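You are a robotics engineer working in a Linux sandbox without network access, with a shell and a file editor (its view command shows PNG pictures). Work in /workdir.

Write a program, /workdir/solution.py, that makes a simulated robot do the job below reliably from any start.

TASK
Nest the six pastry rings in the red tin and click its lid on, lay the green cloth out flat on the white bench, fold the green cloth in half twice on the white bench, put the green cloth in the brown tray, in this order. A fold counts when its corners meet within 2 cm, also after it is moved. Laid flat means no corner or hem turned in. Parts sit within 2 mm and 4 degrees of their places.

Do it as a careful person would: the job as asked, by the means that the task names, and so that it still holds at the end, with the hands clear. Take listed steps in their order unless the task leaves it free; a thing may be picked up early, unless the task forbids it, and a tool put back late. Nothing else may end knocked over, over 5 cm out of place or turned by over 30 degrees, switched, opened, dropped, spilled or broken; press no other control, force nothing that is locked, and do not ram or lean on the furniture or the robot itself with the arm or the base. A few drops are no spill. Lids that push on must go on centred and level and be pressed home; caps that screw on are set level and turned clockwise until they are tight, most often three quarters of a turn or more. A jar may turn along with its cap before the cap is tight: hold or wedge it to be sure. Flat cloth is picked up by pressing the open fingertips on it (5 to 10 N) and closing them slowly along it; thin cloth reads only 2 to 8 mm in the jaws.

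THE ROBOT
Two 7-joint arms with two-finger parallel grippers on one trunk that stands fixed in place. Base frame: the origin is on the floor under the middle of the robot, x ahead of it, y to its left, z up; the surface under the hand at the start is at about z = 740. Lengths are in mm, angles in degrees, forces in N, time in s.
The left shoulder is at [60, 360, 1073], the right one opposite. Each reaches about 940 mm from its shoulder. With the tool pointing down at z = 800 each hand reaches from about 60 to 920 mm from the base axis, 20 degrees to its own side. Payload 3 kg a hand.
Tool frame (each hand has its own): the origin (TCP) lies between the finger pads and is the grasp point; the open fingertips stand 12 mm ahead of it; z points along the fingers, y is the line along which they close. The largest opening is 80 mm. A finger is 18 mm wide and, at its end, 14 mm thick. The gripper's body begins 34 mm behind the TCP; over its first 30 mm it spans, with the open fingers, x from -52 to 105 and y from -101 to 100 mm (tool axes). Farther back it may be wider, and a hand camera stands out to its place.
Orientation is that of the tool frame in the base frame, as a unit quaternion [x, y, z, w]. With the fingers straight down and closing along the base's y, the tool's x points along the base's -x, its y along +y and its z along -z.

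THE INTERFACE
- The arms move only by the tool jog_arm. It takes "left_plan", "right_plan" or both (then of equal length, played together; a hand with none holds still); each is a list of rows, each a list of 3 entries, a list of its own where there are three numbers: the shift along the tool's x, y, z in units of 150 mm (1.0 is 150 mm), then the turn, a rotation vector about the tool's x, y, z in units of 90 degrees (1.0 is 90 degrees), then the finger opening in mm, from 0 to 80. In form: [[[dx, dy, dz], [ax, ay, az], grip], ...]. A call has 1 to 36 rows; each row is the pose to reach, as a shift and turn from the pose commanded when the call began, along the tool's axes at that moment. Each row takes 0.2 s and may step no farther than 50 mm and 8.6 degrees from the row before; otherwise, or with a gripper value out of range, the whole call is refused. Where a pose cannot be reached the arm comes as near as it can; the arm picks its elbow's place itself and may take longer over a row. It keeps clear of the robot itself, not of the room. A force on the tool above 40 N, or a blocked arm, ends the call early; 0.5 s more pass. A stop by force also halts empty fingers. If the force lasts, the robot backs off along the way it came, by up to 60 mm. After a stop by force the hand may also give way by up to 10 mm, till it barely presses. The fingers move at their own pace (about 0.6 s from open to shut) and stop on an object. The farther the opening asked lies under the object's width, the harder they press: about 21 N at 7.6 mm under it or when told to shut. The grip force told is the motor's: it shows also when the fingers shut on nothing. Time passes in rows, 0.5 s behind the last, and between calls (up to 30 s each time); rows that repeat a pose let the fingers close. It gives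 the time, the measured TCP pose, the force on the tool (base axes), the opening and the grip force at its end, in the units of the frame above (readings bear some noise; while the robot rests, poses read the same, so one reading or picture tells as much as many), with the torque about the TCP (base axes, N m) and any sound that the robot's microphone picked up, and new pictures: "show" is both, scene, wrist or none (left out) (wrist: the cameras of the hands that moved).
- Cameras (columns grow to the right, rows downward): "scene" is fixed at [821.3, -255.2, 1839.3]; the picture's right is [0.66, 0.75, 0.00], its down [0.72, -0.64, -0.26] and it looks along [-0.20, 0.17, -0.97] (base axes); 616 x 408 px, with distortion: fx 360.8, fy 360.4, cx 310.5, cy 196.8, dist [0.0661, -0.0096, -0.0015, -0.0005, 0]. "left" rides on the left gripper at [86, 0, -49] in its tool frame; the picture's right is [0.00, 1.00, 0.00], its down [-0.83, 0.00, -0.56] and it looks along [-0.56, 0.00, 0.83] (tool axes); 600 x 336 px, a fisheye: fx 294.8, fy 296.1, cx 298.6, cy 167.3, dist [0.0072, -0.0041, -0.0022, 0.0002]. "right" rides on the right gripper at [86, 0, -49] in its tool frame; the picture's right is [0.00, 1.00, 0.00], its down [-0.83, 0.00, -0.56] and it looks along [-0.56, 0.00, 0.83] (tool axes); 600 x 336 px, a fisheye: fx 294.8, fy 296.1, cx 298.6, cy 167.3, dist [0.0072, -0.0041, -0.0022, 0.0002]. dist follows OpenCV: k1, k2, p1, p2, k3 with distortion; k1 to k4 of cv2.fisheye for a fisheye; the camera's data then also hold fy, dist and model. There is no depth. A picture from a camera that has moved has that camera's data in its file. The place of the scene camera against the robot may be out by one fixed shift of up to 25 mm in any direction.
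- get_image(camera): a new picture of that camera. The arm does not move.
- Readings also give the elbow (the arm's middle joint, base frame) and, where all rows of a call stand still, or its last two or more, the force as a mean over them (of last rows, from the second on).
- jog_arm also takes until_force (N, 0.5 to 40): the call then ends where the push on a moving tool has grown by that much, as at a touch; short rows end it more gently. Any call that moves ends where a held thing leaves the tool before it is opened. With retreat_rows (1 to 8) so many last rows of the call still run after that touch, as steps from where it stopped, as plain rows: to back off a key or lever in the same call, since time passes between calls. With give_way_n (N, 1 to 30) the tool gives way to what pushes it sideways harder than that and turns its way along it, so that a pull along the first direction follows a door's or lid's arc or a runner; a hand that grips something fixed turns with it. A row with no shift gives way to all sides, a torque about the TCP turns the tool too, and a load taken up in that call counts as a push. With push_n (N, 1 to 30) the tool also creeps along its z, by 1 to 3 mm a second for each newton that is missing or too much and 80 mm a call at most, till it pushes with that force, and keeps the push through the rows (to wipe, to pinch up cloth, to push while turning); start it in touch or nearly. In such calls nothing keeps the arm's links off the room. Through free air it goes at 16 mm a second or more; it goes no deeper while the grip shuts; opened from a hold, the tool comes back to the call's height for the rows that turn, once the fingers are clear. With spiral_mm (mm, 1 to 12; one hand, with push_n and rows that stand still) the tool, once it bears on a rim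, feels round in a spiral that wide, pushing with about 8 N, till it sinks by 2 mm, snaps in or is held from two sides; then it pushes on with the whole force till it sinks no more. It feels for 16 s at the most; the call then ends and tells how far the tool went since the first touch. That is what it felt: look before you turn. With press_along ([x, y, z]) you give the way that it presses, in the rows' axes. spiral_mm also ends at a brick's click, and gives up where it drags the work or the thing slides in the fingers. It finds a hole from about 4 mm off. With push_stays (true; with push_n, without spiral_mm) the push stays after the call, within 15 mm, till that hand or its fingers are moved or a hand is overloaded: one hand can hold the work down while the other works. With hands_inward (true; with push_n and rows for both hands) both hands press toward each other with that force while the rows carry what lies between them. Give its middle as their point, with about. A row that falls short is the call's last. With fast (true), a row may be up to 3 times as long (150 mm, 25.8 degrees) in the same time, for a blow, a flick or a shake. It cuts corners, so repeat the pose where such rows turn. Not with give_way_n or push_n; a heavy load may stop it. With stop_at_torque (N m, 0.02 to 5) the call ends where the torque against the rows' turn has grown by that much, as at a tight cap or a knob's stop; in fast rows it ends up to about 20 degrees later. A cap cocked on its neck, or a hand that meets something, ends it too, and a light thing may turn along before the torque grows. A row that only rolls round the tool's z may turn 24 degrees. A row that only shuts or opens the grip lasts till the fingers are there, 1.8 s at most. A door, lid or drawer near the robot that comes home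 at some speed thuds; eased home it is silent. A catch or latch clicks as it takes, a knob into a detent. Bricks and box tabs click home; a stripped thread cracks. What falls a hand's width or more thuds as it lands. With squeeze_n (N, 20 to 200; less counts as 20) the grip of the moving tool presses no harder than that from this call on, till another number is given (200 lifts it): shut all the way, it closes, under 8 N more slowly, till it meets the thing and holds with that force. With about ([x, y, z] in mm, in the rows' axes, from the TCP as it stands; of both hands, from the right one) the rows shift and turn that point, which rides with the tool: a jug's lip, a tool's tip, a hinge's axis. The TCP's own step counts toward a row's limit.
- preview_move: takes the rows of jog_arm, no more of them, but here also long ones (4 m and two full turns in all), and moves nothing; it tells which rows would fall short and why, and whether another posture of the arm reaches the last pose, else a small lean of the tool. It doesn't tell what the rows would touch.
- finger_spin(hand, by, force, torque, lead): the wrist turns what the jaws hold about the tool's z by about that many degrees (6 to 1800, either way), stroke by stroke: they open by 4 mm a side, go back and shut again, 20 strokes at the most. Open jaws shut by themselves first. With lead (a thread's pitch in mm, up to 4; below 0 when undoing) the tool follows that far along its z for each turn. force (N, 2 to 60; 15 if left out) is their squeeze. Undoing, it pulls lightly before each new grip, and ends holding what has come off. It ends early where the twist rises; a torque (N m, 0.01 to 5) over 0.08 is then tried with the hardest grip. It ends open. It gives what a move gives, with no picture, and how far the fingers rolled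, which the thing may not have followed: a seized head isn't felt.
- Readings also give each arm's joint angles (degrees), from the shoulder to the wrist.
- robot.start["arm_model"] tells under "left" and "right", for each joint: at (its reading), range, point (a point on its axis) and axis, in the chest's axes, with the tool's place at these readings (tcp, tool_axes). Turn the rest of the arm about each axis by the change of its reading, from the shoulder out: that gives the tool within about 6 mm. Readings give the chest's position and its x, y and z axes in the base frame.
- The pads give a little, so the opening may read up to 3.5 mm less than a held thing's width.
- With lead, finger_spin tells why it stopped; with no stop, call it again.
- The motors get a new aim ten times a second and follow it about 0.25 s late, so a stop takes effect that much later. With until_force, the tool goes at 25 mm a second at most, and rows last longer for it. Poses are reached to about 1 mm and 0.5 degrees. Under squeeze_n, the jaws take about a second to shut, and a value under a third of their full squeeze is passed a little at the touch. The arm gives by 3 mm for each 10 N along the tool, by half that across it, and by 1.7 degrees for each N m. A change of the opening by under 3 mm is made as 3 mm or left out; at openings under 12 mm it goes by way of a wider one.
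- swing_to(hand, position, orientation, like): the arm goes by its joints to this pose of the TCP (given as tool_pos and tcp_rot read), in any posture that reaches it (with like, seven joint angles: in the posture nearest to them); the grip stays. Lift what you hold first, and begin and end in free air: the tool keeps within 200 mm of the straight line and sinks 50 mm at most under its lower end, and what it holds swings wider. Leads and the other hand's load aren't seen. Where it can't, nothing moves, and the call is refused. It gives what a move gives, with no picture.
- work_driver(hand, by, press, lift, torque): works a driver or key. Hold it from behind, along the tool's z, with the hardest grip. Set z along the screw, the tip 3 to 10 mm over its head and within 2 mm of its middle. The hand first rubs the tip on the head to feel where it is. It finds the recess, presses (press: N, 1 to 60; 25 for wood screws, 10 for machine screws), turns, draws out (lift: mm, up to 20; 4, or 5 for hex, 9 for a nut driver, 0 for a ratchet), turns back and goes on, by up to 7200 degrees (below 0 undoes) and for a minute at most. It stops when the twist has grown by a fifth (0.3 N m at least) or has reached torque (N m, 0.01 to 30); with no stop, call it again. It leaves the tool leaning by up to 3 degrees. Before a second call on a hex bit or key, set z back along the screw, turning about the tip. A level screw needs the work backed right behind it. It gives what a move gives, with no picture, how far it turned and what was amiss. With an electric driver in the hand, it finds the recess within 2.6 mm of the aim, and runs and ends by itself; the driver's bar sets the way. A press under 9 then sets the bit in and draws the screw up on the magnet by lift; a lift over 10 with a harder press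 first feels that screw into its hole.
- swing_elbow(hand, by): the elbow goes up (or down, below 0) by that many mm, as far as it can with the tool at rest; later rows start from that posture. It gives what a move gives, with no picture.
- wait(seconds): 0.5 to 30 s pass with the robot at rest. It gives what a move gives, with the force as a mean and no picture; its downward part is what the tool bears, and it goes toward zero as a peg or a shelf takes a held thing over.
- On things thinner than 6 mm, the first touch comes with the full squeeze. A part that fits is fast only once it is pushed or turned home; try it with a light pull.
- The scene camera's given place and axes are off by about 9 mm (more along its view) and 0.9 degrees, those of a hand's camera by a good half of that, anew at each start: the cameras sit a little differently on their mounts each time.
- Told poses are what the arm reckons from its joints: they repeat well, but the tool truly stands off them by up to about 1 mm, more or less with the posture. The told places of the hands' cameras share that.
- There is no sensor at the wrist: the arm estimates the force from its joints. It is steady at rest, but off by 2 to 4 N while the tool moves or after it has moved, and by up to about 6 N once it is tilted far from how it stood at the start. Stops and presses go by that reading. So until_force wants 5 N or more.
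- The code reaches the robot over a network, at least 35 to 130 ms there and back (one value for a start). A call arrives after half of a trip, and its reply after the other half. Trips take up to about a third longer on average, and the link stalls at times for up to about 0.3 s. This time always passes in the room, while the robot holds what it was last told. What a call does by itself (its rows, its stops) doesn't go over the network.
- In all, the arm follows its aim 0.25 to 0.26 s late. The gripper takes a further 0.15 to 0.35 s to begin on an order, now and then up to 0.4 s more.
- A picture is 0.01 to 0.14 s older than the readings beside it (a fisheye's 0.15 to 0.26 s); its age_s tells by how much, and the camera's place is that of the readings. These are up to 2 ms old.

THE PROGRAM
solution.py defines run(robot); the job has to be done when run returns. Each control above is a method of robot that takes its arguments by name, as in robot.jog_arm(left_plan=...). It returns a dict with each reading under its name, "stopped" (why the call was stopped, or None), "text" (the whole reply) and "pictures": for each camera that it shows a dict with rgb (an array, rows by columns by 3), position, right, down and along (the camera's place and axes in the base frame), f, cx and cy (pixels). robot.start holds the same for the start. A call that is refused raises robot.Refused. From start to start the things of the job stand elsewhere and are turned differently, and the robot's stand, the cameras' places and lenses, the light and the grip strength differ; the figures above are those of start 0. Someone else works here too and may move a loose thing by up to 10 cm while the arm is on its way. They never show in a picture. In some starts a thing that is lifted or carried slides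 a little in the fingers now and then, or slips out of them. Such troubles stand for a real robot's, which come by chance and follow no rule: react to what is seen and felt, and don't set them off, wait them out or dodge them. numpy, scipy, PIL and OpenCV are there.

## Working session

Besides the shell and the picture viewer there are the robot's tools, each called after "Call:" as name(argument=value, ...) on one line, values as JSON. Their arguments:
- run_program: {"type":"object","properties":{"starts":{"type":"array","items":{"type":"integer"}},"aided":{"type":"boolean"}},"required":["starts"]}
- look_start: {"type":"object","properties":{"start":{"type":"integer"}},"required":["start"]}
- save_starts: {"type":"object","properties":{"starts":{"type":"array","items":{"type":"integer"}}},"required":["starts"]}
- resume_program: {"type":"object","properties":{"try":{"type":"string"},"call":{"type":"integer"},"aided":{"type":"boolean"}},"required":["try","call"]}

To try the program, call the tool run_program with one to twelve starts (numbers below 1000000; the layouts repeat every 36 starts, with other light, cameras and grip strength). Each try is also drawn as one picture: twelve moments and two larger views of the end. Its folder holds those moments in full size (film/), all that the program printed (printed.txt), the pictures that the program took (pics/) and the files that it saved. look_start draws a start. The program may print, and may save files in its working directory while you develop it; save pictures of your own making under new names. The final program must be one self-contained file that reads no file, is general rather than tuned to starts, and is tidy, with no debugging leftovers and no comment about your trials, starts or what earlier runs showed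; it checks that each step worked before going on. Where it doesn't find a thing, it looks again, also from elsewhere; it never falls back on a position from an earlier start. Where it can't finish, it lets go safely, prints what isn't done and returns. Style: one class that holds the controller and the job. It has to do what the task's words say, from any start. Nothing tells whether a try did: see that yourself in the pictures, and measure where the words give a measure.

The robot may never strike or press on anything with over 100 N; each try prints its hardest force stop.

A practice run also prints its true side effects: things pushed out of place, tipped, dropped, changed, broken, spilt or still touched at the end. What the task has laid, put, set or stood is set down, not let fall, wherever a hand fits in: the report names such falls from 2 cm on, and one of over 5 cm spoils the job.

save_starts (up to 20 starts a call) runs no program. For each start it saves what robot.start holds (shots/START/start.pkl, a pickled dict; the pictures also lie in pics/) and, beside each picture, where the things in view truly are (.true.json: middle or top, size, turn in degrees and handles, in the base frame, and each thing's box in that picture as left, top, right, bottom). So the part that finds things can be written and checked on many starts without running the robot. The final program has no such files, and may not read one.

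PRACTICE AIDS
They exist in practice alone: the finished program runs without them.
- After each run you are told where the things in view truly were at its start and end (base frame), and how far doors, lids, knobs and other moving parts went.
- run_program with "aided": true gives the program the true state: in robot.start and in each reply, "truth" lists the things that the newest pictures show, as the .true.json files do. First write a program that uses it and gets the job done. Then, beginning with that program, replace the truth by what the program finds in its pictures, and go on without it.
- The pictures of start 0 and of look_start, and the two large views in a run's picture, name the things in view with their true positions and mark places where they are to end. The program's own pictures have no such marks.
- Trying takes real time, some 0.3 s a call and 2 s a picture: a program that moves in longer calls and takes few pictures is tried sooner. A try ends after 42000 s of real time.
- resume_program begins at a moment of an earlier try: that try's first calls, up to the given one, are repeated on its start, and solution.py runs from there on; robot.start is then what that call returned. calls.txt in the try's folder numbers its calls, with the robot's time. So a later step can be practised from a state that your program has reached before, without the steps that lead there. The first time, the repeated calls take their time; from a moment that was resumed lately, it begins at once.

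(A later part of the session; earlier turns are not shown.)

```bash
cd /workdir && cat src/30_control.py src/50_room.py
```

```text
class Job:
    """The robot's controller and the job."""

    def __init__(self, robot):
        self.robot = robot
        self.state = robot.start
        chest = np.array(self.state["chest position"])
        self.shoulder = {h: chest + self.state["arm_model"][h]["point"][0] for h in HANDS}
        self.grip = {hand: 80.0 for hand in HANDS}
        self.mount = {hand: np.zeros(7) for hand in HANDS}
        self.tint = {}
        self.places = {}
        self.nested = []
        self.pile = np.zeros((0, 2))
        self.load = {hand: None for hand in HANDS}
        self.hold = np.zeros(3)
        self.off_centre = {hand: 0.0 for hand in HANDS}
        self.tin_bias = 0.0
        self.snapped = False
        self.near_edge = self.left_edge = None
        self.work = self.cloth = self.tray = self.tray_home = None

    # ------------------------------------------------------------ arms

    def pose(self, hand):
        """The hand's pose, with its yaw unwound as far as the wrist is."""
        position = np.array(self.state[hand + "_tool_pos"], float)
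        axes = Rotation.from_quat(self.state[hand + "_tcp_rot"]).as_matrix()
        yaw, tilt, roll = Rotation.from_matrix(axes @ DOWN).as_euler("ZYX", degrees=True)
        wound = self.bearing(hand, position) + SIDE[hand] * self.state[hand + "_joint angles"][6]
        return np.r_[position, wound + wrap(yaw - wound), tilt, roll]

    def gap(self, hand):
        return self.state[hand + "_finger_gap"]

    def bearing(self, hand, xy):
        return heading(xy[:2] - self.shoulder[hand][:2])

    def slack(self, hand, pose):
        """How far a pose lies within the arm's reach and the wrist's range; below 0, outside."""
        axis = tool_axes(pose)[:, 2]
        wrist = pose[:3] - 207 * axis - self.shoulder[hand]
        depth = wrist @ axis
        span = np.hypot(np.linalg.norm(wrist - depth * axis) - 88, depth)
        twist = SIDE[hand] * (pose[3] - self.bearing(hand, pose))
        return min(712 - span, span - 245, 2 * (twist + 192), 2 * (102 - twist))

    def path_slack(self, hand, poses):
        return min(self.slack(hand, a + (b - a) * t) for a, b in zip(poses, poses[1:])
                   for t in np.linspace(0, 1, 9)[1:])

    def move(self, paths, speed=220.0, dwell=0, **options):
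        """Takes hands through lists of poses together; tells whether they got there."""
        poses = {hand: [self.pose(hand)] for hand in paths}
        for goals in zip(*paths.values()):
            steps = [goal - poses[hand][-1] for hand, goal in zip(paths, goals)]
            count = int(np.ceil(max(max(np.linalg.norm(step[:3]) / min(0.2 * speed, 48),
                                        (np.linalg.norm(step[3:5]) + abs(step[5])) / 8, 1e-3)
                                    for step in steps)))
            for hand, step in zip(paths, steps):
                start = poses[hand][-1]
                poses[hand] += [start + step * (i + 1) / count for i in range(count)]
        poses = {hand: rows[1:] + rows[-1:] * dwell for hand, rows in poses.items()}
        for first in range(0, max(len(next(iter(poses.values()))) - 1, 1), 35):
            chunk = {hand: rows[first:first + 36] for hand, rows in poses.items()}
            self.jog({hand: self.rows(hand, rows) for hand, rows in chunk.items()}, **options)
            if self.state["stopped"] or any(np.linalg.norm(self.pose(hand)[:3] - rows[-1][:3]) > 16
                                            for hand, rows in chunk.items()):
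                return False
        return True

    def rows(self, hand, poses):
        here = self.pose(hand)
        axes = tool_axes(here)
        return [[((pose[:3] - here[:3]) @ axes / 150).tolist(),
                 (Rotation.from_matrix(axes.T @ tool_axes(pose)).as_rotvec(degrees=True) / 90).tolist(),
                 self.grip[hand]] for pose in poses]

    def jog(self, plans, **options):
        try:
            self.state = self.robot.jog_arm(**{h + "_plan": rows for h, rows in plans.items()}, **options)
        except self.robot.Refused as refusal:
            raise Failed(f"a move was refused: {refusal}") from refusal
        self.snapped |= any(line.startswith("heard") and ("snap" in line or "click" in line)
                            for line in self.state["text"].splitlines())

    def go(self, hand, *poses, **options):
        return self.move({hand: poses}, **options)

    def settle(self, hand, pose):
        """Goes to a pose close by, as exactly as the arm can."""
        for _ in range(3):
            self.go(hand, pose, speed=120, dwell=1)
            if np.linalg.norm(self.pose(hand)[:2] - pose[:2]) < 0.4:
                break

    def fingers(self, hands, *openings, **options):
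        """Takes the fingers through these openings while the hands stand still."""
        openings = [float(np.clip(opening, 0, 80)) for opening in openings]
        self.jog({hand: [[[0, 0, 0], [0, 0, 0], opening] for opening in openings] for hand in hands},
                 **options)
        self.grip.update({hand: openings[-1] for hand in hands})

    def route(self, hand, start, goal, z):
        """Poses that lead from start to goal at the height z or above, within reach."""
        ends = [raised(start, max(start[2], z)), raised(goal, max(goal[2], z))]
        routes = [ends]
        bearings = [self.bearing(hand, end) for end in ends]
        for radius in (560, 460, 660):
            easy = [np.r_[self.shoulder[hand][:2] + radius * direction(bearing), end[2:]]
                    for bearing, end in zip(bearings, ends)]
            routes.append([ends[0], *easy, ends[1]])
        return max(routes, key=lambda poses: min(self.path_slack(hand, poses), 0)) + [goal]

    def travel(self, hand, goal, z=SAFE_Z, **options):
        poses = self.route(hand, self.pose(hand), goal, z)
        moving = [b for a, b in zip([self.pose(hand)] + poses, poses) if np.abs(b - a).max() > 1]
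        return self.go(hand, *(moving or [goal]), **options)

    def park(self, hand):
        """Takes a hand out of the other's way."""
        rest = pose_at([400, SIDE[hand] * 470], 1060)
        if np.linalg.norm(self.pose(hand) - rest) > 10:
            self.travel(hand, rest)
            self.straighten(hand)

    def straighten(self, hand):
        """Brings the elbow back on top if it has wandered off."""
        joints = self.state[hand + "_joint angles"]
        if abs(joints[2]) > 45 or abs(joints[4]) > 60:
            pose = self.pose(hand)
            bearing = self.bearing(hand, pose)
            like = [-SIDE[hand] * bearing, 0, 0, 135, 0, 45, SIDE[hand] * (pose[3] - bearing)]
            try:
                self.state = self.robot.swing_to(
                    hand=hand, position=pose[:3].tolist(),
                    orientation=self.state[hand + "_tcp_rot"], like=[float(q) for q in like])
            except self.robot.Refused:
                pass

    # ------------------------------------------------------------ cameras

    def shoot(self, hand):
        picture = self.robot.get_image(camera=hand)["pictures"][hand]
        if hand not in self.tint:
            self.tint[hand] = bench_tint(picture["rgb"])
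        return make_shot(picture, hand, self.pose(hand), self.gap(hand), self.tint[hand], self.mount[hand])

    def look_from(self, hand, pose, z=SAFE_Z):
        self.travel(hand, pose, z, dwell=3)
        return self.shoot(hand)

    def view_pose(self, hand, xy, height, yaw=0.0):
        """A pose within reach from which the camera, about this high, has xy in mid view."""
        for tilt in (30, 20, 10, 0, -10):
            pose = pose_at(xy, BENCH_Z, yaw, tilt)
            axes = tool_axes(pose)
            ray = axes @ unit([-0.5, 0.0, 0.866])
            pose[:3] += ray * height / ray[2] - axes @ CAMERA
            if self.slack(hand, pose) > 15:
                return pose
        middle = self.shoulder[hand][:2] + 520 * direction(self.bearing(hand, pose))
        if np.linalg.norm(middle - xy) < 30:
            return pose_at(middle, 1000, 0, 20)
        return self.view_pose(hand, xy + 30 * unit(middle - xy), height, yaw)

    # ------------------------------------------------------------ making room

    def slide_tin(self, xy):
        """Takes the closed tin by its knob and shifts it, barely off the bench, without turning it."""
        for _ in range(6):
            hand, foot = self.tin_hand(), self.seat("lid")
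            if np.linalg.norm(foot[:2] - xy) < 12:
                return
            self.park(OTHER[hand])
            grasps = [pose_at(foot, foot[2] + hold_height("lid"), self.bearing(hand, foot) + SIDE[hand] * twist, tilt)
                      for tilt in TILTS for twist in sorted(range(-180, 91, 15), key=abs)]
            grasp = max(grasps, key=lambda pose: min(8, self.slack(hand, self.close_view(hand, pose)), self.path_slack(
                hand, [shifted(pose, 50 * UP), pose, np.r_[xy, pose[2:]], np.r_[xy, pose[2] + 50, pose[3:]]])))
            self.grip[hand] = KNOB + 16
            fits = detect_round(self.look_from(hand, self.close_view(hand, grasp)), "lid", foot[2])
            if not fits:
                self.places["lid"] = self.places["tin"]
                self.find_again("lid")
            self.places["tin"] = np.r_[(fits[0].foot if fits else self.places["lid"])[:2], BENCH_Z]
            if fits and np.linalg.norm(fits[0].foot - foot) < 12:
                grasp[:2] = fits[0].foot[:2]
                self.shift_tin(hand, grasp, xy)
        raise Failed("the tin could not be shifted")

    def shift_tin(self, hand, grasp, xy):
        self.go(hand, shifted(grasp, 45 * UP), shifted(grasp, 20 * UP), speed=150)
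        try:
            self.grasp(hand, "lid", grasp, self.seat("lid"))
        except Failed:
            return self.release(hand)
        start = shifted(self.pose(hand), 2 * UP)
        goal = np.r_[xy, start[2:]]
        ease = np.r_[unit(goal - start)[:2], 0.0] * min(6, np.linalg.norm(goal - start) / 8)
        if self.go(hand, start, shifted(start, ease), shifted(start, 3 * ease), shifted(goal, -3 * ease),
                   shifted(goal, -ease), goal, speed=100):
            self.go(hand, shifted(goal, -5 * UP), until_force=6)
        self.places["tin"] = np.r_[self.pose(hand)[:2], BENCH_Z]
        return self.release(hand)

    def find_tray(self):
        """Looks for the tray, first where it was last seen."""
        spots = [(x, y) for y in (-420, -200) for x in (560, 420, 700)]
        self.grip[RIGHT] = 80.0
        for xy in ([] if self.tray is None else [self.tray.middle]) + spots:
            for _ in range(2):
                tray = detect_tray(self.look_from(RIGHT, self.view_pose(RIGHT, np.array(xy, float), 440)))
                if tray is None:
                    break
                if np.linalg.norm(tray.middle - xy) < 70:
                    self.tray = tray
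                    return
                xy = tray.middle
        raise Failed("the tray is not found")

    def slide_tray(self, xy, axis):
        """Takes the tray by its left rim and slides it to a place, with its long sides at this heading."""
        self.park(LEFT)
        for _ in range(5):
            self.find_tray()
            way, turn = xy - self.tray.middle, axis - self.tray.axis
            if np.linalg.norm(way) < 15 and abs(turn) < 7:
                return
            path = []
            for share in (0.0, 0.03, 0.1, 0.3, 0.5, 0.7, 0.9, 0.97, 1.0):
                yaw = self.tray.axis + share * turn
                rim = self.tray.middle + share * way + (TRAY[1] / 2 - 1) * across(direction(yaw))
                path.append(pose_at(rim, TRAY_RIM_Z + 1, yaw))
            self.grip[RIGHT] = 30.0
            self.travel(RIGHT, shifted(path[0], 24 * UP), z=830, dwell=2)
            if self.go(RIGHT, path[0], until_force=6):
                self.fingers([RIGHT], 0, 0)
                if self.gap(RIGHT) > LEAST_GAP and self.go(RIGHT, *path[1:], speed=100):
                    self.tray.middle = xy
                self.fingers([RIGHT], 20, 20)
            self.go(RIGHT, shifted(self.pose(RIGHT), 50 * UP), speed=150)
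        raise Failed("the tray could not be slid")

    def make_room(self):
        """Chooses where on the bench to work on the cloth, and takes the tin out of the way."""
        self.park(LEFT)
        self.find_tray()
        self.tray_home = (self.tray.middle, self.tray.axis)
        self.work = np.array([max(self.near_edge + 190, 600), max(self.tray.corners[:, 1].max() + 345, 20)])
        self.cloth = self.work
        aside = np.array([730, self.left_edge - 80])
        if self.places["tin"][1] < aside[1] - 30 or self.places["tin"][0] < aside[0] - 100:
            self.slide_tin(aside)
```

```bash
cd /workdir && cat src/60_cloth.py src/70_fold.py
```

```text
    # ------------------------------------------------------------ seeing the cloth

    def cloth_outline(self, shots):
        """The cloth's outline in some pictures, and the points at which their view cuts it off."""
        mask, seen = colour_map(shots, "cloth")
        mask[:, int(to_cells([0, self.left_edge - 15])[0]):] = 0
        points = border(mask)
        if points is None:
            return None, []
        clear = cv2.erode(seen.astype(np.uint8), disc(9)).astype(np.float32)
        return points, points[sample(clear, to_cells(points)) < 0.5]

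    def see_cloth(self, height=450.0):
        """The whole outline of the cloth as it lies, with the hands off it."""
        spots = [self.cloth] + [self.work + [dx, dy] for dy in (0, -350, 300) for dx in (-100, 150)]
        for xy in spots:
            shots = []
            for _ in range(4):
                hand = RIGHT if xy[1] < 130 else LEFT
                self.park(OTHER[hand])
                self.grip[hand] = 80.0
                shots.append(self.look_from(hand, self.view_pose(hand, xy, height)))
                points, cut = self.cloth_outline(shots)
                if points is None:
                    break
                self.cloth = points.mean(axis=0)
                if not len(cut) or len(shots) == 4:
                    return points
                xy = (self.cloth + nearest(cut, cut.mean(axis=0))) / 2
        raise Failed("the cloth is not found")

    def is_free(self, xy):
        """Whether fingers can press here: on the bench, clear of the tin and of the tray's rim."""
        return (xy[0] > self.near_edge + 10 and abs(depth_in(self.tray.corners, xy)) > 28
                and np.linalg.norm(xy - self.places["tin"][:2]) > 90)

    # ------------------------------------------------------------ handling the cloth

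    def lean(self, hand, pose):
        """This pose, leaning no more than the arm's reach calls for."""
        pivot = across(direction(self.bearing(hand, pose)))
        poses = [turned(pose, pivot, -angle) for angle in (0, 8, 16, 24, 32, 40, -10, -20)]
        return max((pose for pose in poses if pose is poses[0] or underside(pose) > BENCH_Z + 14),
                   key=lambda pose: min(self.slack(hand, pose), 18))

    def pinch_pose(self, hand, xy, yaw):
        """A pose within reach that has both fingertips on the bench, either side of a line along the yaw."""
        middle = self.bearing(hand, xy) - SIDE[hand] * 45
        yaw = middle + wrap(yaw - middle)
        return max((pose_at(xy, PRESS_Z, yaw, tilt) for tilt in (0, 8, -8, 16, -15, 24)),
                   key=lambda pose: min(self.slack(hand, pose), self.slack(hand, raised(pose, 840)), 10))

    def corner_pose(self, hand, corner):
        return self.pinch_pose(hand, corner.tip + CORNER_DEPTH * corner.inward, heading(corner.inward))

    def pair_poses(self, pair):
        poses = {}
        for hand in HANDS:
            xy = np.array(pair[:2]) + SIDE[hand] * pair.span / 2 * direction(pair.line)
            pose = pose_at(xy, pair.z, pair.line - 90 - SIDE[hand] * pair.toe, -pair.splay)
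            poses[hand] = turned(pose, direction(pair.line), pair.pitch)
        return poses

    def as_held(self, like):
        """A pair like this one, but placed where the hands are."""
        left, right = self.pose(LEFT)[:3], self.pose(RIGHT)[:3]
        return Pair(*(left + right) / 2, heading(left - right), np.linalg.norm((left - right)[:2]), *like[5:])

    def pinch(self, poses, toward=None):
        """From above these poses, presses the open fingertips on the cloth and closes them along it.

        Given a level direction, the hands follow so that the fingers on that side stay where they are.
        """
        def descend(height, **options):
            return self.move({hand: [raised(pose, PRESS_Z + height)] for hand, pose in poses.items()}, **options)

        def closing(hand, shares):
            opening = min(self.gap(hand), 80)
            shift = np.r_[(0, 0) if toward is None else toward, 0] @ tool_axes(self.pose(hand)) * (opening - 4) / 300
            return [[(shift * (1 - before)).tolist(), [0, 0, 0], share * opening]
                    for before, share in zip([1] + shares, shares)]

        if not descend(34, speed=150, dwell=2):
            raise Failed("the hands did not get to the cloth")
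        if descend(12, until_force=8):
            descend(-4, speed=10, until_force=5)
        for _ in range(4):
            count = 2 + int(max(map(self.gap, poses)) / (9 if toward is None else 4))
            self.jog({hand: closing(hand, [1, 1, 1, *np.linspace(1, 0, count), 0, 0]) for hand in poses}, push_n=7.5)
            if not self.state["stopped"]:
                break
        self.grip.update({hand: 0.0 for hand in poses})
        if not all(LEAST_GAP < self.gap(hand) < 25 for hand in poses):
            self.move({hand: [shifted(self.pose(hand), 6 * UP)] for hand in poses}, speed=40)
            self.fingers(poses, 20, 40, 40)
            self.lift_hands(poses)
            raise Failed("a pinch missed the cloth")

    def pinch_with(self, hand, pose, clear=830.0):
        self.grip[hand] = PINCH_OPENING
        self.travel(hand, raised(pose, clear), z=clear)
        self.pinch({hand: pose})

    def pinch_with_both(self, poses, points, toward=None):
        """Pinches with both hands the cloth that was seen with this outline, if it still lies so."""
        apart = 70 * unit((poses[LEFT] - poses[RIGHT])[:2])
        for hand in sorted(HANDS, key=lambda hand: SIDE[hand] * self.pose(hand)[1]):
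            self.grip[hand] = PINCH_OPENING
            self.travel(hand, self.lean(hand, raised(shifted(poses[hand], SIDE[hand] * apart), 880)))
        self.move({hand: [raised(pose, 840)] for hand, pose in poses.items()}, dwell=2)
        if any(has_moved(self.shoot(hand), points) for hand in HANDS):
            raise Failed("the cloth has been moved")
        self.pinch(poses, toward)

    def lift_hands(self, hands, by=70.0):
        self.move({hand: [self.lean(hand, shifted(self.pose(hand), by * UP))] for hand in hands}, speed=120)

    def check_hold(self, hands, arrived=True):
        if min(self.gap(hand) for hand in hands) < LEAST_GAP:
            raise Failed("the cloth slipped")
        if not arrived:
            raise Failed("the hands were held up")

    def carry_cloth(self, *pairs, stops=False, **options):
        """Takes both hands, with the cloth, through some pairs of poses."""
        stations = [self.as_held(pairs[0])]
        for pair in pairs:
            count = 1 + int(abs(pair.line - stations[-1].line) / 12)
            stations += [Pair(*row) for row in np.linspace(stations[-1], pair, count + 1)[1:]]
        poses = [self.pair_poses(station) for station in stations[1:]]
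        arrived = self.move({hand: [self.lean(hand, pose[hand]) for pose in poses] for hand in HANDS}, **options)
        self.check_hold(HANDS, arrived or stops)

    def stretch(self, pair, slack=25.0):
        """Goes to a pair's place and pulls the cloth taut, up to its span; gives the span then."""
        self.carry_cloth(pair._replace(span=min(self.as_held(pair).span, pair.span) - slack), dwell=2)
        self.carry_cloth(pair, speed=60, until_force=6, stops=True)
        return self.as_held(pair).span

    def lay(self, end, way, hang, run_up=95.0, floor=BENCH_Z):
        """Lays down what hangs this far from both hands, which go forward (1) or back (-1) to the end."""
        def before(distance, height, pitch=0.0):
            x, y = np.array(end[:2]) - way * distance * direction(end.line - 90)
            return end._replace(x=x, y=y, z=floor + height, pitch=pitch)

        self.carry_cloth(before(hang + run_up, hang + 45), speed=180, dwell=4)
        self.carry_cloth(before(hang + run_up, hang + run_up / 4), before(hang - 55, hang - 42),
                         before(30, 45, end.pitch), before(0, TIP + 10, end.pitch), speed=120, dwell=1)
        self.cloth = np.array(before(hang / 2, 0)[:2])

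    def smooth_corners(self):
        """Lets go of two corners with the fingertips on them, and strokes them outward."""
        poses = {hand: shifted(self.pinch_pose(hand, self.pose(hand)[:2], self.pose(hand)[3]), UP) for hand in HANDS}
        self.move({hand: [shifted(pose, 6 * UP), pose] for hand, pose in poses.items()}, speed=20)
        self.fingers(HANDS, 16, 32, 48, 48)
        self.move({hand: [shifted(pose, -14 * direction(pose[3]))] for hand, pose in poses.items()}, speed=30)
        self.lift_hands(HANDS)

    def sweep_off(self, end, way, by):
        """Lets go of a held edge; the trailing fingers lay it over as the hands go on."""
        self.fingers(HANDS, 14, 26, 26)
        onward = np.r_[way * by * direction(end.line - 90), 4.0]
        self.move({hand: [shifted(self.pose(hand), onward)] for hand in HANDS}, speed=60)
        self.lift_hands(HANDS)
        aside = 50 * direction(end.line)
        self.move({hand: [self.lean(hand, shifted(self.pose(hand), SIDE[hand] * aside))] for hand in HANDS})

    def put_down(self):
        """Lowers whatever cloth the hands hold onto the work place, and frees them."""
        hands = [hand for hand in HANDS if self.grip[hand] < 5 and self.gap(hand) > LEAST_GAP]
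        empty = [hand for hand in HANDS if hand not in hands]
        if empty:
            self.fingers(empty, 40)
        if len(hands) == 1:
            self.park(empty[0])
        if hands:
            poses = {hand: self.pose(hand) for hand in hands}
            shift = self.work - np.mean([pose[:2] for pose in poses.values()], axis=0)
            top = max(900, *(pose[2] for pose in poses.values()))
            self.move({hand: [self.lean(hand, pose_at(pose[:2] + by, z, pose[3]))
                              for by, z in ((0, top), (shift, top), (shift, 790))] for hand, pose in poses.items()})
            self.fingers(hands, 40, 40)
            self.cloth = self.work
        low = [hand for hand in HANDS if self.pose(hand)[2] < SAFE_Z]
        if low:
            self.lift_hands(low, 90)

    # ------------------------------------------------------------ spreading the cloth

    def trail(self, hand, length):
        """Hangs the cloth from a hand and lays its lower end out on the bench; gives where that should be."""
        side, middle = SIDE[hand], np.array([min(self.work[0], 580), np.clip(self.work[1], -35, 35)])

        def at(offset, height):
            return self.lean(hand, pose_at(middle + [0, side * offset], BENCH_Z + height, -side * 80))

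        here = self.pose(hand)
        self.check_hold([hand], self.go(hand, self.lean(hand, raised(here, max(here[2], 860))),
                                        at(-150, length + 20), dwell=4))
        self.check_hold([hand], self.go(hand, at(20, length - 130), at(0.93 * length - 150, 0.31 * length)))
        return middle - [0, side * 70]

    def take_tail(self, hand):
        """The other hand trails the cloth; this one pinches its free end, which is a corner."""
        length, away = DIAGONAL, np.array([0.0, SIDE[hand]])
        for _ in range(3):
            self.park(hand)
            expected = self.trail(OTHER[hand], length)
            self.grip[hand] = 80.0
            points = self.cloth_outline([self.look_from(hand, self.view_pose(hand, expected, 330))])[0]
            short = 300 if points is None else expected @ away - (points @ away).max()
            if short < 150:
                break
            length -= 0.7 * short
        else:
            raise Failed("the end of the cloth is not found")
        tip = points[np.argmax(points @ away)]
        ends = [corner for corner in find_corners(points) if (tip - corner.tip) @ away < 25
                and corner.inward @ away < -0.3] or [SimpleNamespace(tip=tip, inward=-away, flaw=0)]
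        self.pinch_with(hand, self.corner_pose(hand, min(ends, key=lambda corner: corner.flaw - corner.tip @ away / 2)))

    def take_anywhere(self, points, attempt):
        """Pinches the cloth at what looks most like a corner, later elsewhere; gives the hand."""
        middle = points.mean(axis=0)
        corners = sorted(find_corners(points), key=lambda corner: 4 * corner.flaw - np.linalg.norm(corner.tip - middle))
        spots = [(corner.tip + CORNER_DEPTH * corner.inward, heading(corner.inward)) for corner in corners[:3]]
        spots += [(xy, 0.0) for xy in (middle, *(points[::40] + middle) / 2) if depth_in(points, xy) > 20]
        options = []
        for xy, yaw in spots:
            hand = RIGHT if xy[1] < 40 else LEFT
            pose = max((self.pinch_pose(hand, xy, yaw + turn) for turn in (0, 180)),
                       key=lambda pose: min(self.slack(hand, pose), 40))
            if self.is_free(xy) and self.slack(hand, pose) > 5:
                options.append((hand, pose))
        if not options:
            raise Failed("the cloth is out of reach")
        hand, pose = options[attempt % len(options)]
        self.park(OTHER[hand])
        self.pinch_with(hand, pose, clear=860)
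        return hand

    def lay_by_diagonal(self, hand):
        """From any hold, finds two opposite corners and lays the cloth down folded between them."""
        end = Pair(self.work[0] - 150, self.work[1], 0.0, 90.0, DIAGONAL)
        for turn in range(4):
            hand = OTHER[hand]
            self.take_tail(hand)
            if turn:
                span = self.stretch(end._replace(x=self.work[0] + 100, z=BENCH_Z + 350))
                if span > DIAGONAL - 55:
                    self.lay(end._replace(span=span - 10), -1, 295)
                    return self.smooth_corners()
            pose = self.pose(OTHER[hand])
            beside = self.pose(hand)[:2] - [0, SIDE[hand] * 300]
            self.go(OTHER[hand], self.lean(OTHER[hand], pose_at(beside, self.pose(hand)[2] + 90, pose[3])))
            self.fingers([OTHER[hand]], 20, 40, 40)
            self.lift_hands([OTHER[hand]])
        raise Failed("the cloth is tangled")

    def choose_edge(self, points):
        """The long edge with the cleanest corners that no other layer lies across, or None."""
        edges = [edge for edge in long_edges(points) if edge.clean.flaw < 14 and all(
            self.is_free(pose[:2]) and self.slack(hand, pose) > 3
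            for hand, pose in ((hand, self.corner_pose(hand, edge.corners[hand])) for hand in HANDS))]
        open_edges = [edge for edge in edges if edge.overhang < 30 or edge.seam is None]
        if open_edges and area(points) > 0.6 * LENGTH * BREADTH:
            return min(open_edges, key=lambda edge: edge.flaw)
        edges = sorted((edge for edge in edges if edge.seam is not None), key=lambda edge: edge.flaw)[:2]
        if not edges or area(points) < 0.4 * LENGTH * BREADTH:
            return None
        spot = np.mean([edge.seam + 30 * edge.along for edge in edges], axis=0)
        hand = RIGHT if spot[1] < 60 else LEFT
        self.park(OTHER[hand])
        shots = [self.look_from(hand, self.view_pose(hand, spot, 170, yaw)) for yaw in (0, -SIDE[hand] * 165)]
        for edge in edges:
            edge.contrast = sum(seam_contrast(shot, edge.seam, edge.along) for shot in shots)
        edge = max(edges, key=lambda edge: edge.contrast)
        return edge if len(edges) > 1 or edge.contrast > 0.08 or edge.overhang < 70 else None

    def lay_by_edge(self, edge, points):
        """Hangs the cloth from the corners of a long edge and lays it out, the same side up."""
        self.pinch_with_both({hand: self.corner_pose(hand, edge.corners[hand]) for hand in HANDS}, points)
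        self.lift_hands(HANDS, 90)
        inset, hang = CORNER_DEPTH / np.sqrt(2), BREADTH - 42
        end = Pair(self.work[0] + edge.way * (BREADTH / 2 - inset), self.work[1], 0.0, 90.0, LENGTH, 90 + 45 * edge.way)
        span = self.stretch(end._replace(x=self.work[0] - edge.way * 100, z=BENCH_Z + hang + 60))
        self.lay(end._replace(span=span - 6), edge.way, hang)
        self.smooth_corners()

    def spread(self):
        """Works on the cloth until it lies flat; gives its outline."""
        in_a_row = misses = 0
        for _ in range(20):
            points = self.see_cloth()
            if lies_flat(points) and abs(fit_rectangle(points).axis) > 65:
                return points
            try:
                edge = self.choose_edge(points) if in_a_row < 5 else None
                in_a_row = 0 if edge is None else in_a_row + 1
                if edge is None:
                    self.lay_by_diagonal(self.take_anywhere(points, misses))
                else:
                    self.lay_by_edge(edge, points)
            except Failed:
                misses += 1
                self.put_down()
        raise Failed("the cloth does not come to lie flat")

    # ------------------------------------------------------------ folding and stowing the cloth

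    def fold_by_middle(self, points):
        """Lifts the flat cloth by its short middle line, so that it hangs in half, and lays it down so.

        It is laid aslant, for the hands to take its end without meeting each other.
        """
        grasp, hang, line = middle_pair(points), LENGTH / 2 - 5, 60.0
        self.pinch_with_both({hand: self.pinch_pose(hand, pose[:2], pose[3])
                              for hand, pose in self.pair_poses(grasp).items()}, points)
        hanging = grasp._replace(z=BENCH_Z + hang + 40)
        self.carry_cloth(hanging, speed=120)
        span = self.stretch(hanging._replace(span=BREADTH - 20), slack=0)
        crease = [max(self.near_edge + 212, 600), 100] + (LENGTH / 4 - 12) * direction(line - 90)
        end = Pair(*crease, 0.0, line, span - 2, pitch=20)
        self.lay(end, 1, hang)
        self.sweep_off(end, 1, 35)

    def scoop(self, grasp, points):
        """Takes all layers by a hem: the forward fingers pin them, the others turn the hem up against these."""
        self.pinch_with_both(self.pair_poses(ahead(grasp, 2 - PINCH_OPENING / 2, PRESS_Z)), points,
                             toward=direction(grasp.line - 90))
        self.carry_cloth(ahead(grasp, 10, PRESS_Z + 60), speed=80, dwell=2)

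    def lay_flap(self, end, floor):
        """Sets the held hem down on what lies at this height, and strokes its flap flat."""
        self.carry_cloth(ahead(end, 0, floor + TIP + 8.5), speed=40, dwell=1)
        for opening, distance, speed in ((20.0, 8, 15), (24.0, FLAP + 12, 40)):
            self.grip.update({hand: opening for hand in HANDS})
            self.move({hand: [pose] for hand, pose in self.pair_poses(
                ahead(end, -distance, floor + TIP + 8.5)).items()}, speed=speed, dwell=1)
        self.lift_hands(HANDS)
        aside = 50 * direction(end.line)
        self.move({hand: [self.lean(hand, shifted(self.pose(hand), SIDE[hand] * aside))] for hand in HANDS})

    def free_corners(self, hem):
        """Where the hovering hands see the corners of the hem that lies on the bench about there."""
        tips = {}
        for hand, pose in self.pair_poses(hem._replace(toe=45)).items():
            cells = to_bench(np.argwhere(colour_map([self.shoot(hand)], "cloth", BENCH_Z + 3)[0])[:, ::-1])
            cells = cells[np.linalg.norm(cells - pose[:2], axis=1) < 120]
            if len(cells) < 50:
                raise Failed("the lower corners are not seen")
            depth = cells @ direction(pose[3])
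            tips[hand] = cells[depth < depth.min() + 4].mean(axis=0) - 3 * direction(pose[3])
        return tips

    def fold_by_hem(self, points):
        """Hangs the halved cloth from one end, lays the other end down and brings the held one onto it."""
        grasp, hang = end_pair(points, 60.0), BREADTH - FLAP + TIP
        self.scoop(grasp, points)
        self.carry_cloth(ahead(grasp, 160, BENCH_Z + hang + 45), speed=140)
        hem = Pair(max(self.near_edge + 120, 520), 90.0, 0.0, 90.0, grasp.span)
        self.carry_cloth(ahead(hem, -95, BENCH_Z + hang + 45), speed=180, dwell=4)
        self.carry_cloth(ahead(hem, -95, BENCH_Z + hang + 24), ahead(hem, 55, BENCH_Z + hang - 42),
                         ahead(hem, 150, BENCH_Z + hang - 165), speed=120, dwell=1)
        self.carry_cloth(ahead(hem, 110, BENCH_Z + 150), ahead(hem, 60, BENCH_Z + 105), speed=100, dwell=3)
        tips = self.free_corners(hem)
        end = ahead(hem_pair(tips[LEFT], tips[RIGHT])._replace(span=grasp.span), 5, 0.0)
        self.carry_cloth(ahead(end, 20, BENCH_Z + 75), ahead(end, 4, BENCH_Z + 40), speed=60)
        self.cloth = np.array(ahead(end, BREADTH / 4 - FLAP, 0)[:2])
        self.lay_flap(end, BENCH_Z + 6)

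    def stow(self, points):
        """Takes the folded cloth by its open edge and lays it in the tray."""
        grasp, hang = end_pair(points, 0.0)._replace(pitch=self.stow_pitch), BREADTH / 2 - FLAP + TIP
        self.scoop(grasp, points)
        self.carry_cloth(ahead(grasp, 90, TRAY_RIM_Z + hang + 30)._replace(pitch=0), speed=120)
        end = ahead(Pair(*self.tray.middle, 0.0, self.tray.axis + 180, grasp.span), FLAP - BREADTH / 4 + 10, 0.0)
        self.lay(end, -1, hang, run_up=22, floor=TRAY_FLOOR_Z + 6)
        self.lay_flap(end, TRAY_FLOOR_Z + 6)
```

```bash
cd /workdir && cat src/40_rings.py
```

```text
    # ------------------------------------------------------------ finding the tin and its rings

    def survey(self, names):
        """Looks over the bench until these things are found; returns the pictures."""
        views = [((420, 280), 380, 0), ((700, 280), 380, 0), ((560, 130), 330, -85),
                 ((560, 420), 330, -85), ((800, 100), 260, 0), ((800, 430), 260, 0),
                 ((330, 100), 260, 0), ((330, 430), 260, 0), ((560, -150), 330, -30)]
        self.park(RIGHT)
        shots, found = [], {name: [] for name in ROUND}
        for xy, height, yaw in views:
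            shots.append(self.look_from(LEFT, self.view_pose(LEFT, np.array(xy), height, yaw)))
            for name in {*names, "lid"}:
                found[name] += [fit for fit in detect_round(shots[-1], name)
                                if fit.match > (0.5 if name == "tin" else 0.62)]
            found["tin"] = [fit for fit in found["tin"] if not any(
                np.linalg.norm(fit.foot - lid.foot) < 45 and lid.match > 0.7 for lid in found["lid"])]
            if all(found[name] for name in names) and len(shots) >= 2:
                break
        for name in names:
            if not found[name]:
                raise Failed(f"the {label(name)} is not found")
            self.places[name] = max(found[name], key=lambda fit: fit.match + sum(
                other.match * other.count for other in found[name]
                if np.linalg.norm(other.foot - fit.foot) < 20)).foot
        return shots

    def calibrate(self, shots):
        """Finds how the hand cameras sit on their mounts, from views of the rings all round."""
        rings = np.array([self.places[name][:2] for name in RINGS])
        middle = (rings.mean(axis=0) + [560, 280]) / 2
        shots.append(self.look_from(LEFT, self.view_pose(LEFT, middle, 270, self.bearing(LEFT, middle) + 80)))
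        near = min(rings[1:], key=lambda xy: np.linalg.norm(xy - [560, 280]))
        for twist in (85, -5, -95, -185):
            shots.append(self.look_from(LEFT, pose_at(near, 824, self.bearing(LEFT, near) + twist), z=824))
        shots.append(self.look_from(LEFT, self.view_pose(LEFT, middle, 270, self.bearing(LEFT, middle) - 175)))
        self.park(LEFT)
        near = min(rings, key=lambda xy: np.linalg.norm(xy - [480, -50]))
        for twist, xy, height in ((0, (middle + near) / 2, 330), (0, near, 150), (90, near, 150),
                                  (-80, near, 190)):
            shots.append(self.look_from(RIGHT, self.view_pose(RIGHT, xy, height, self.bearing(RIGHT, xy) + twist)))
        self.park(RIGHT)
        mounts, self.places = adjust_mounts(shots, self.places, self.mount)
        self.mount.update(mounts)
        green = sum(map_of(shot, colour_mask(shot, "cloth") * shot.visible, BENCH_Z + 25) for shot in shots[:2])
        green = cv2.morphologyEx((green > 0.5).astype(np.uint8), cv2.MORPH_OPEN, disc(9))
        self.pile = to_bench(np.argwhere(green[::6, ::6])[:, ::-1] * 6)
        self.near_edge = bench_edge(shots[:2], rings.mean(axis=0), direction(180))[0]
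        self.left_edge = bench_edge(shots[:2], rings.mean(axis=0), direction(90))[1]

    def locate(self, shot, name):
        """Updates a thing's place from a close picture; gives how far off it was, or None."""
        known = self.places[name]
        fit = fit_round(shot, name, known)
        if fit.match < 0.6 or np.linalg.norm(fit.foot - known) > 6:
            rival = {"tin": "lid", "lid": "tin"}.get(name)
            fits = [fit for fit in [fit] + detect_round(shot, name)
                    if fit.match >= 0.6 and np.linalg.norm(fit.foot - known) < 130
                    and (rival is None or np.linalg.norm(fit.foot - self.places[rival]) > 40)]
            if not fits:
                return None
            fit = max(fits, key=lambda fit: fit.match * fit.count)
        self.places[name] = fit.foot - (self.tin_bias * sight(shot, fit.foot) if name == "tin" else 0)
        return float(np.linalg.norm(self.places[name] - known))

    def look_at_tin(self):
        """Two close pictures of the tin from different sides; updates its place."""
        for _ in range(4):
            hand = self.tin_hand()
            self.park(OTHER[hand])
            tin, here = self.places["tin"], self.pose(hand)
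            views = [view for tilt in TILTS for twist in range(-180, 91, 15) for view in close_views(
                pose_at(tin, tin[2] + 36, self.bearing(hand, tin) + SIDE[hand] * twist, tilt))
                if self.slack(hand, view) > 5]
            sides = [heading(tin - view[:3] - tool_axes(view) @ CAMERA) for view in views]

            def effort(pair):
                a, b = (views[i] for i in pair)
                return (abs(a[3] - here[3]) / 2 + abs(a[3] - b[3]) + 4 * (a[4] + b[4])
                        + 5 * max(0, 88 - abs(wrap(sides[pair[0]] - sides[pair[1]]))))

            shots = []
            for index in min(np.ndindex(len(views), len(views)), key=effort):
                near = np.linalg.norm(self.pose(hand)[:2] - tin[:2]) < 130
                shots.append(self.look_from(hand, views[index], z=0 if near else 840))
                off = self.locate(shots[-1], "tin")
                if off is None:
                    self.find_again("tin")
                if off is None or off > 15:
                    break
            else:
                fits = [fit_round(shot, "tin", self.places["tin"]).foot for shot in shots]
                self.places["tin"], bias = cross_bearings(shots, fits)
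                self.tin_bias = float(np.clip((self.tin_bias + bias) / 2 if self.tin_bias else bias, -2, 2))
                return shots
        raise Failed("the tin is not where it was seen")

    def notice_moves(self, shot, skip):
        """Notes the other loose things that a picture shows elsewhere; tells whether any is."""
        moved = False
        for name in set(self.places) - {skip, "tin", *self.nested}:
            fits = [fit for fit in detect_round(shot, name) if fit.match > 0.8 and fit.count > 40]
            if fits and 12 < np.linalg.norm(fits[0].foot - self.places[name]) < 130:
                self.places[name], moved = fits[0].foot, True
        return moved

    # ------------------------------------------------------------ planning grasps

    def obstacles(self, skip):
        """Rows of x, y, radius and top of what stands on the bench."""
        rows = []
        for name, foot in self.places.items():
            if name not in skip and name not in self.nested:
                rows.append([*foot[:2], ROUND[name][1], BENCH_Z + (34 if name == "tin" else 31)])
                if name == "lid":
                    rows.append([*foot[:2], KNOB / 2, BENCH_Z + KNOB_TOP])
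        return np.reshape(rows, (-1, 4))

    def clearance(self, pose, opening, skip):
        """The least distance of the hand's parts from the things round about."""
        fingers = [[x, side * (opening / 2 + y), z] for x in (-9, 9) for side in (-1, 1)
                   for y, z in ((0, TIP), (14, TIP), (20, -4), (30, -18))]
        body = [[x, y, -34] for x in (-52, -20, 20, 60, 105) for y in range(-100, 101, 25)]
        points = pose[:3] + np.array(fingers + body) @ tool_axes(pose).T
        things = np.vstack([self.obstacles(skip),
                            np.c_[self.pile, np.tile([-8, BENCH_Z + 40], (len(self.pile), 1))]])
        level = np.linalg.norm(points[:, None, :2] - things[:, :2], axis=2) - things[:, 2]
        return float(np.maximum(level, 2 * (points[:, None, 2] - things[:, 3])).min(initial=100))

    def best_grasp(self, hand, name, foot, tilt):
        """The cost and pose of the best grasp, with this tilt, of a thing whose foot is there."""
        options = [(np.inf, None)]
        skip = (name, "tin") if foot[2] > BENCH_Z else (name,)
        for twist in range(-180, 91, 15):
            yaw = self.bearing(hand, foot) + SIDE[hand] * twist
            pose = pose_at(foot, foot[2] + hold_height(name), yaw, tilt)
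            slack = min(self.slack(hand, pose), self.slack(hand, shifted(pose, 60 * UP)),
                        self.slack(hand, self.close_view(hand, pose)))
            room = self.clearance(pose, width(name) + 12, skip) if slack > 0 else 0
            if room > 2:
                cost = abs(twist) / 30 + tilt / 3 + max(0, 16 - room) + max(0, 25 - slack) / 3
                options.append((cost, pose))
        return min(options, key=lambda option: option[0])

    def close_view(self, hand, grasp):
        """The close view of a grasp's place that is easier to reach."""
        return min(close_views(grasp),
                   key=lambda pose: abs(np.linalg.norm(pose[:2] - self.shoulder[hand][:2]) - 550))

    def seat(self, name):
        return self.places["tin"] + UP * (LID_SEAT if name == "lid" else TIN_FLOOR)

    def plan_transfer(self, name):
        """The hand and grasp for a thing, and where it goes: onto the tin or, failing that, nearer."""
        for target, hands in ((self.seat(name), [self.tin_hand()]), (self.free_spot(name), HANDS)):
            plans = []
            for hand in hands:
                for tilt in TILTS:
                    pick, place = (self.best_grasp(hand, name, foot, tilt) for foot in (self.places[name], target))
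                    plans.append(SimpleNamespace(cost=pick[0] + place[0], hand=hand, pick=pick[1],
                                                 place=place[1], final=target[2] > BENCH_Z))
            plan = min(plans, key=lambda plan: plan.cost)
            if np.isfinite(plan.cost):
                return plan
        raise Failed(f"no hand can grasp the {label(name)}")

    def tin_hand(self):
        """The left hand if it can work at the tin, else the right."""
        able = any(self.best_grasp(LEFT, "lid", self.seat("lid"), tilt)[1] is not None for tilt in TILTS)
        return LEFT if able else RIGHT

    def free_spot(self, name):
        """A place in easy reach of both hands that is as far from the things as can be."""
        things = np.vstack([self.obstacles((name,))[:, :2], self.pile])
        middle = np.mean([foot[:2] for foot in self.places.values()], axis=0)
        spots = [middle + [dx, dy] for dx in range(-100, 101, 20) for dy in range(-160, 121, 20)]

        def merit(xy):
            reaches = [np.linalg.norm(xy - self.shoulder[hand][:2]) for hand in HANDS]
            return (min(np.linalg.norm(things - xy, axis=1).min(), 120) - abs(reaches[0] - 540) / 5
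                    - max(0, reaches[1] - 760) / 3)

        return np.r_[max(spots, key=merit), BENCH_Z]

    # ------------------------------------------------------------ moving the rings and the lid

    def pick_up(self, name):
        """Takes a ring or the lid; gives the plan for it."""
        for _ in range(5):
            plan = self.plan_transfer(name)
            hand, pick = plan.hand, plan.pick
            self.park(OTHER[hand])
            self.grip[hand] = min(width(name) + 12, 80.0)
            shot = self.look_from(hand, self.close_view(hand, pick), z=840)
            off = self.locate(shot, name)
            if off is None:
                self.find_again(name)
            elif not self.notice_moves(shot, name) and off < 8:
                break
        else:
            raise Failed(f"the {label(name)} is not where it was seen")
        pick[:2] = self.places[name][:2]
        self.go(hand, shifted(pick, 45 * UP), shifted(pick, 22 * UP), speed=150)
        self.grasp(hand, name, pick, self.places[name])
        return plan

    def grasp(self, hand, name, pose, foot):
        """Goes down to a pose and grips the thing whose foot is there."""
        if not self.go(hand, shifted(pose, -self.off_centre[hand] * tool_axes(pose)[:, 1]), until_force=8):
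            raise Failed(f"the fingers met something on the way to the {label(name)}")
        self.fingers([hand], 0)
        if abs(self.gap(hand) - width(name) + 0.5) > 3.5:
            raise Failed(f"the grasp of the {label(name)} missed")
        pose = self.pose(hand)
        self.load[hand] = name
        self.hold = (foot - pose[:3]) @ tool_axes(pose)
        self.hold[1] = self.off_centre[hand]

    def carry(self, hand, goal):
        """Carries the held thing to a pose, no higher than the things on the way call for."""
        name, start = self.load[hand], self.pose(hand)
        route = self.route(hand, start, goal, goal[2])
        track = np.array([a[:2] + (b[:2] - a[:2]) * t for a, b in zip(route, route[1:])
                          for t in np.linspace(0, 1, 25)])
        things = np.vstack([self.obstacles((name,)),
                            np.c_[self.pile, np.tile([0, BENCH_Z + 70], (len(self.pile), 1))]])
        distance = np.linalg.norm(track[:, None] - things[:, :2], axis=2).min(axis=0) - things[:, 2]
        top = things[distance < ROUND[name][1] + 15, 3].max(initial=BENCH_Z + 34)
        z = top + 9 + hold_height(name)
        if start[2] < z - 3:
            self.go(hand, raised(start, z), speed=120, dwell=1)
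        if not self.state["stopped"]:
            self.travel(hand, goal, z, speed=170, dwell=3)
        if abs(self.gap(hand) - width(name) + 0.5) > 4 or self.state["stopped"]:
            raise Failed(f"the {label(name)} slipped")

    def held(self, shot, name):
        """The fit of the thing in the fingers."""
        axes = tool_axes(shot.pose)
        foot = shot.pose[:3] + axes @ self.hold
        fit = fit_round(shot, name, foot, reaches=(8, 4, 2))
        if fit.match > 0.75 and np.linalg.norm(fit.foot - foot) < 3:
            aside = (fit.foot - foot) @ axes[:, 1]
            self.off_centre[shot.hand] = self.hold[1] + 0.7 * aside
            fit.foot += (foot + aside * axes[:, 1] - fit.foot) / 2
            return fit
        return max((fit_round(shot, name, foot - UP * sunk, np.eye(3), hinges=[axes[:, 1]], reaches=(14, 6, 2))
                    for sunk in (0, 6)), key=lambda fit: fit.match)

    def aim(self, hand, place):
        """Brings the held thing over the tin; gives the pose at which it would sit in its seat."""
        name = self.load[hand]
        for _ in range(5):
            place[:2] = self.places["tin"][:2]
            self.carry(hand, self.close_view(hand, place))
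            shot = self.shoot(hand)
            fit = self.held(shot, name)
            if fit.match < 0.55 or fit.axis[2] < np.cos(np.radians(4.5)):
                raise Failed(f"the {label(name)} has shifted in the fingers")
            hide_round(shot, name, fit.foot, fit.axis)
            off = self.locate(shot, "tin")
            if off is None:
                raise Failed("the tin is not where it was seen")
            if off < 4:
                return np.r_[self.seat(name) + shot.pose[:3] - fit.foot, shot.pose[3:]]
        raise Failed(f"the {label(name)} could not be brought over the tin")

    def release(self, hand):
        self.fingers([hand], self.gap(hand) + 11)
        self.load[hand] = None
        self.go(hand, shifted(self.pose(hand), 40 * UP), speed=150)

    def set_down(self, hand, pose):
        """Sets the held thing on the bench."""
        name = self.load[hand]
        self.carry(hand, shifted(pose, 45 * UP))
        self.go(hand, shifted(pose, -6 * UP), until_force=6)
        self.places[name] = np.r_[pose[:2], BENCH_Z]
        self.release(hand)

    def lower_into_seat(self, hand, seated):
        """Lowers the held thing from clear above the rings; tells whether it went all the way."""
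        lid = self.load[hand] == "lid"
        above = shifted(seated, (30 if lid else 36) * UP)
        self.go(hand, raised(above, max(above[2], self.pose(hand)[2] - 5)), speed=150)
        self.settle(hand, above)
        if self.go(hand, shifted(seated, (14 if lid else 5) * UP), until_force=6):
            self.settle(hand, shifted(seated, (14 if lid else 5) * UP))
            self.go(hand, shifted(seated, -4 * UP), until_force=6)
        return self.pose(hand)[2] < seated[2] + (7 if lid else 3.5)

    def bring_to_tin(self, name):
        """Picks a thing up and lowers it into its seat; gives the hand, which still holds it."""
        plan = self.pick_up(name)
        if not plan.final:
            self.set_down(plan.hand, plan.place)
            plan = self.pick_up(name)
        if not (plan.final and self.lower_into_seat(plan.hand, self.aim(plan.hand, plan.place))):
            raise Failed(f"the {label(name)} did not go into its seat")
        return plan.hand

    def offset_in_tin(self, name):
        """How far a ring stands from the middle of the tin, or None if it is not seen there."""
        shots, offsets = self.look_at_tin(), []
        for shot in shots:
            tin = fit_round(shot, "tin", self.places["tin"]).foot + TIN_FLOOR * UP
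            fit = max((fit_round(shot, name, tin, reaches=reaches)
                       for reaches in ((3, 2), (8, 3, 2), (30, 8, 3, 2))), key=lambda fit: fit.match)
            if fit.match < 0.45:
                return None
            offsets.append(fit.foot - tin)
        offset, bias = cross_bearings(shots, offsets, self.places["tin"])
        return offset if abs(bias) < 4 else None

    def centre_ring(self, name):
        """Checks that the outermost ring stands in the middle of the tin, and shifts it if not."""
        for _ in range(4):
            offset = self.offset_in_tin(name)
            if offset is None or np.linalg.norm(offset) < 0.9:
                return
            hand, foot = self.tin_hand(), self.seat(name) + offset
            grasp = min((self.best_grasp(hand, name, foot, tilt) for tilt in TILTS), key=lambda option: option[0])[1]
            self.grip[hand] = min(width(name) + 12, 80.0)
            self.travel(hand, shifted(grasp, 22 * UP), z=0)
            self.grasp(hand, name, grasp, foot)
            pose = self.pose(hand)
            grasp = shifted(pose, (self.seat(name) - pose[:3] - tool_axes(pose) @ self.hold) * [1, 1, 0])
            self.settle(hand, shifted(grasp, 2.5 * UP))
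            self.go(hand, shifted(grasp, -3 * UP), until_force=6)
            self.release(hand)

    def nest_ring(self, name):
        if name not in self.nested:
            self.release(self.bring_to_tin(name))
            self.nested.append(name)
        self.centre_ring(name)

    def close_tin(self, name):
        self.snapped = False
        hand = self.bring_to_tin(name)
        for force in (20, 27, 30, 30):
            if not self.snapped:
                self.fingers([hand], *[0] * 8, push_n=force, press_along=(-UP @ tool_axes(self.pose(hand))).tolist())
        if not self.snapped:
            raise Failed("the lid did not click")
        self.release(hand)
        self.nested.append(name)

    # ------------------------------------------------------------ mishaps with the rings and the lid

    def put_aside(self, hand):
        """Frees a hand: what it holds is set down on a free spot."""
        name = self.load[hand]
        if name is not None and name not in self.nested and self.gap(hand) > width(name) - 5:
            pose = self.pose(hand)
            spot = self.free_spot(name)
            yaw = pose[3] + self.bearing(hand, spot) - self.bearing(hand, pose)
            try:
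                self.set_down(hand, pose_at(spot, BENCH_Z + hold_height(name), yaw, *pose[4:]))
            except Failed:
                pass
        if self.load[hand] is not None:
            if name not in self.nested:
                self.places[name] = np.r_[self.pose(hand)[:2], BENCH_Z]
            self.release(hand)

    def find_again(self, name):
        """Finds a thing that was dropped or moved; stands it up if it has fallen on its side."""
        hand = self.tin_hand()
        self.park(OTHER[hand])
        for height, yaw in ((260, 0), (200, -80), (360, 60)):
            xy = self.places[name][:2]
            shot = self.look_from(hand, self.view_pose(hand, xy, height, self.bearing(hand, xy) + SIDE[hand] * yaw))
            self.notice_moves(shot, name)
            fits = [fit for fit in detect_round(shot, name) if fit.match > 0.65 and (
                name != "tin" or "lid" in self.nested or np.linalg.norm(fit.foot - self.places["lid"]) > 45)]
            lying = detect_lying(shot, name) if name in RINGS else None
            if lying is not None and not (fits and fits[0].match > lying.match):
                return self.stand_up(hand, name, lying)
            if fits:
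                self.places[name] = fits[0].foot
                return None
        return self.survey([name])

    def stand_up(self, hand, name, fit):
        """Takes a ring that lies on its side and tips it onto its end."""
        radius, middle = ROUND[name][1], fit.foot + 15 * fit.axis
        yaw = self.bearing(hand, middle) + wrap(heading(fit.axis) - self.bearing(hand, middle), 180)
        self.grip[hand] = min(width(name) + 16, 80.0)
        shot = self.look_from(hand, pose_at(middle, middle[2] + 75, yaw))
        fit = detect_lying(shot, name)
        if fit is None:
            raise Failed(f"the {label(name)} has rolled away")
        middle = fit.foot + 15 * fit.axis
        self.places[name] = np.r_[middle[:2], BENCH_Z]
        pick = pose_at(middle, max(middle[2], BENCH_Z + 16), yaw + wrap(heading(fit.axis) - yaw, 180), -12)
        self.go(hand, shifted(pick, 60 * UP), shifted(pick, (radius + 16) * UP), speed=150)
        self.grasp(hand, name, pick, middle)
        spot = self.free_spot(name)
        place = pose_at(spot, BENCH_Z + 18 + radius / 2, self.bearing(hand, spot), 47)
        self.carry(hand, shifted(place, 50 * UP))
        self.go(hand, shifted(place, -8 * UP), until_force=6)
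        self.places[name] = spot
        self.release(hand)

    def take_stock(self, name):
        """After a mishap with a thing: sees to the rings in the tin, and finds the thing."""
        if name in RINGS and name not in self.nested and self.offset_in_tin(name) is not None:
            self.nested.append(name)
        if name not in self.nested:
            if self.nested:
                self.centre_ring(self.nested[-1])
            self.find_again(name)

    def fill_tin(self):
        self.calibrate(self.survey(list(ROUND)))
        self.look_at_tin()
        for name in (*RINGS, "lid"):
            for attempt in range(6):
                try:
                    if attempt:
                        self.take_stock(name)
                    (self.close_tin if name == "lid" else self.nest_ring)(name)
                    break
                except Failed:
                    for hand in HANDS:
                        self.put_aside(hand)
                    if attempt == 5:
                        raise
```

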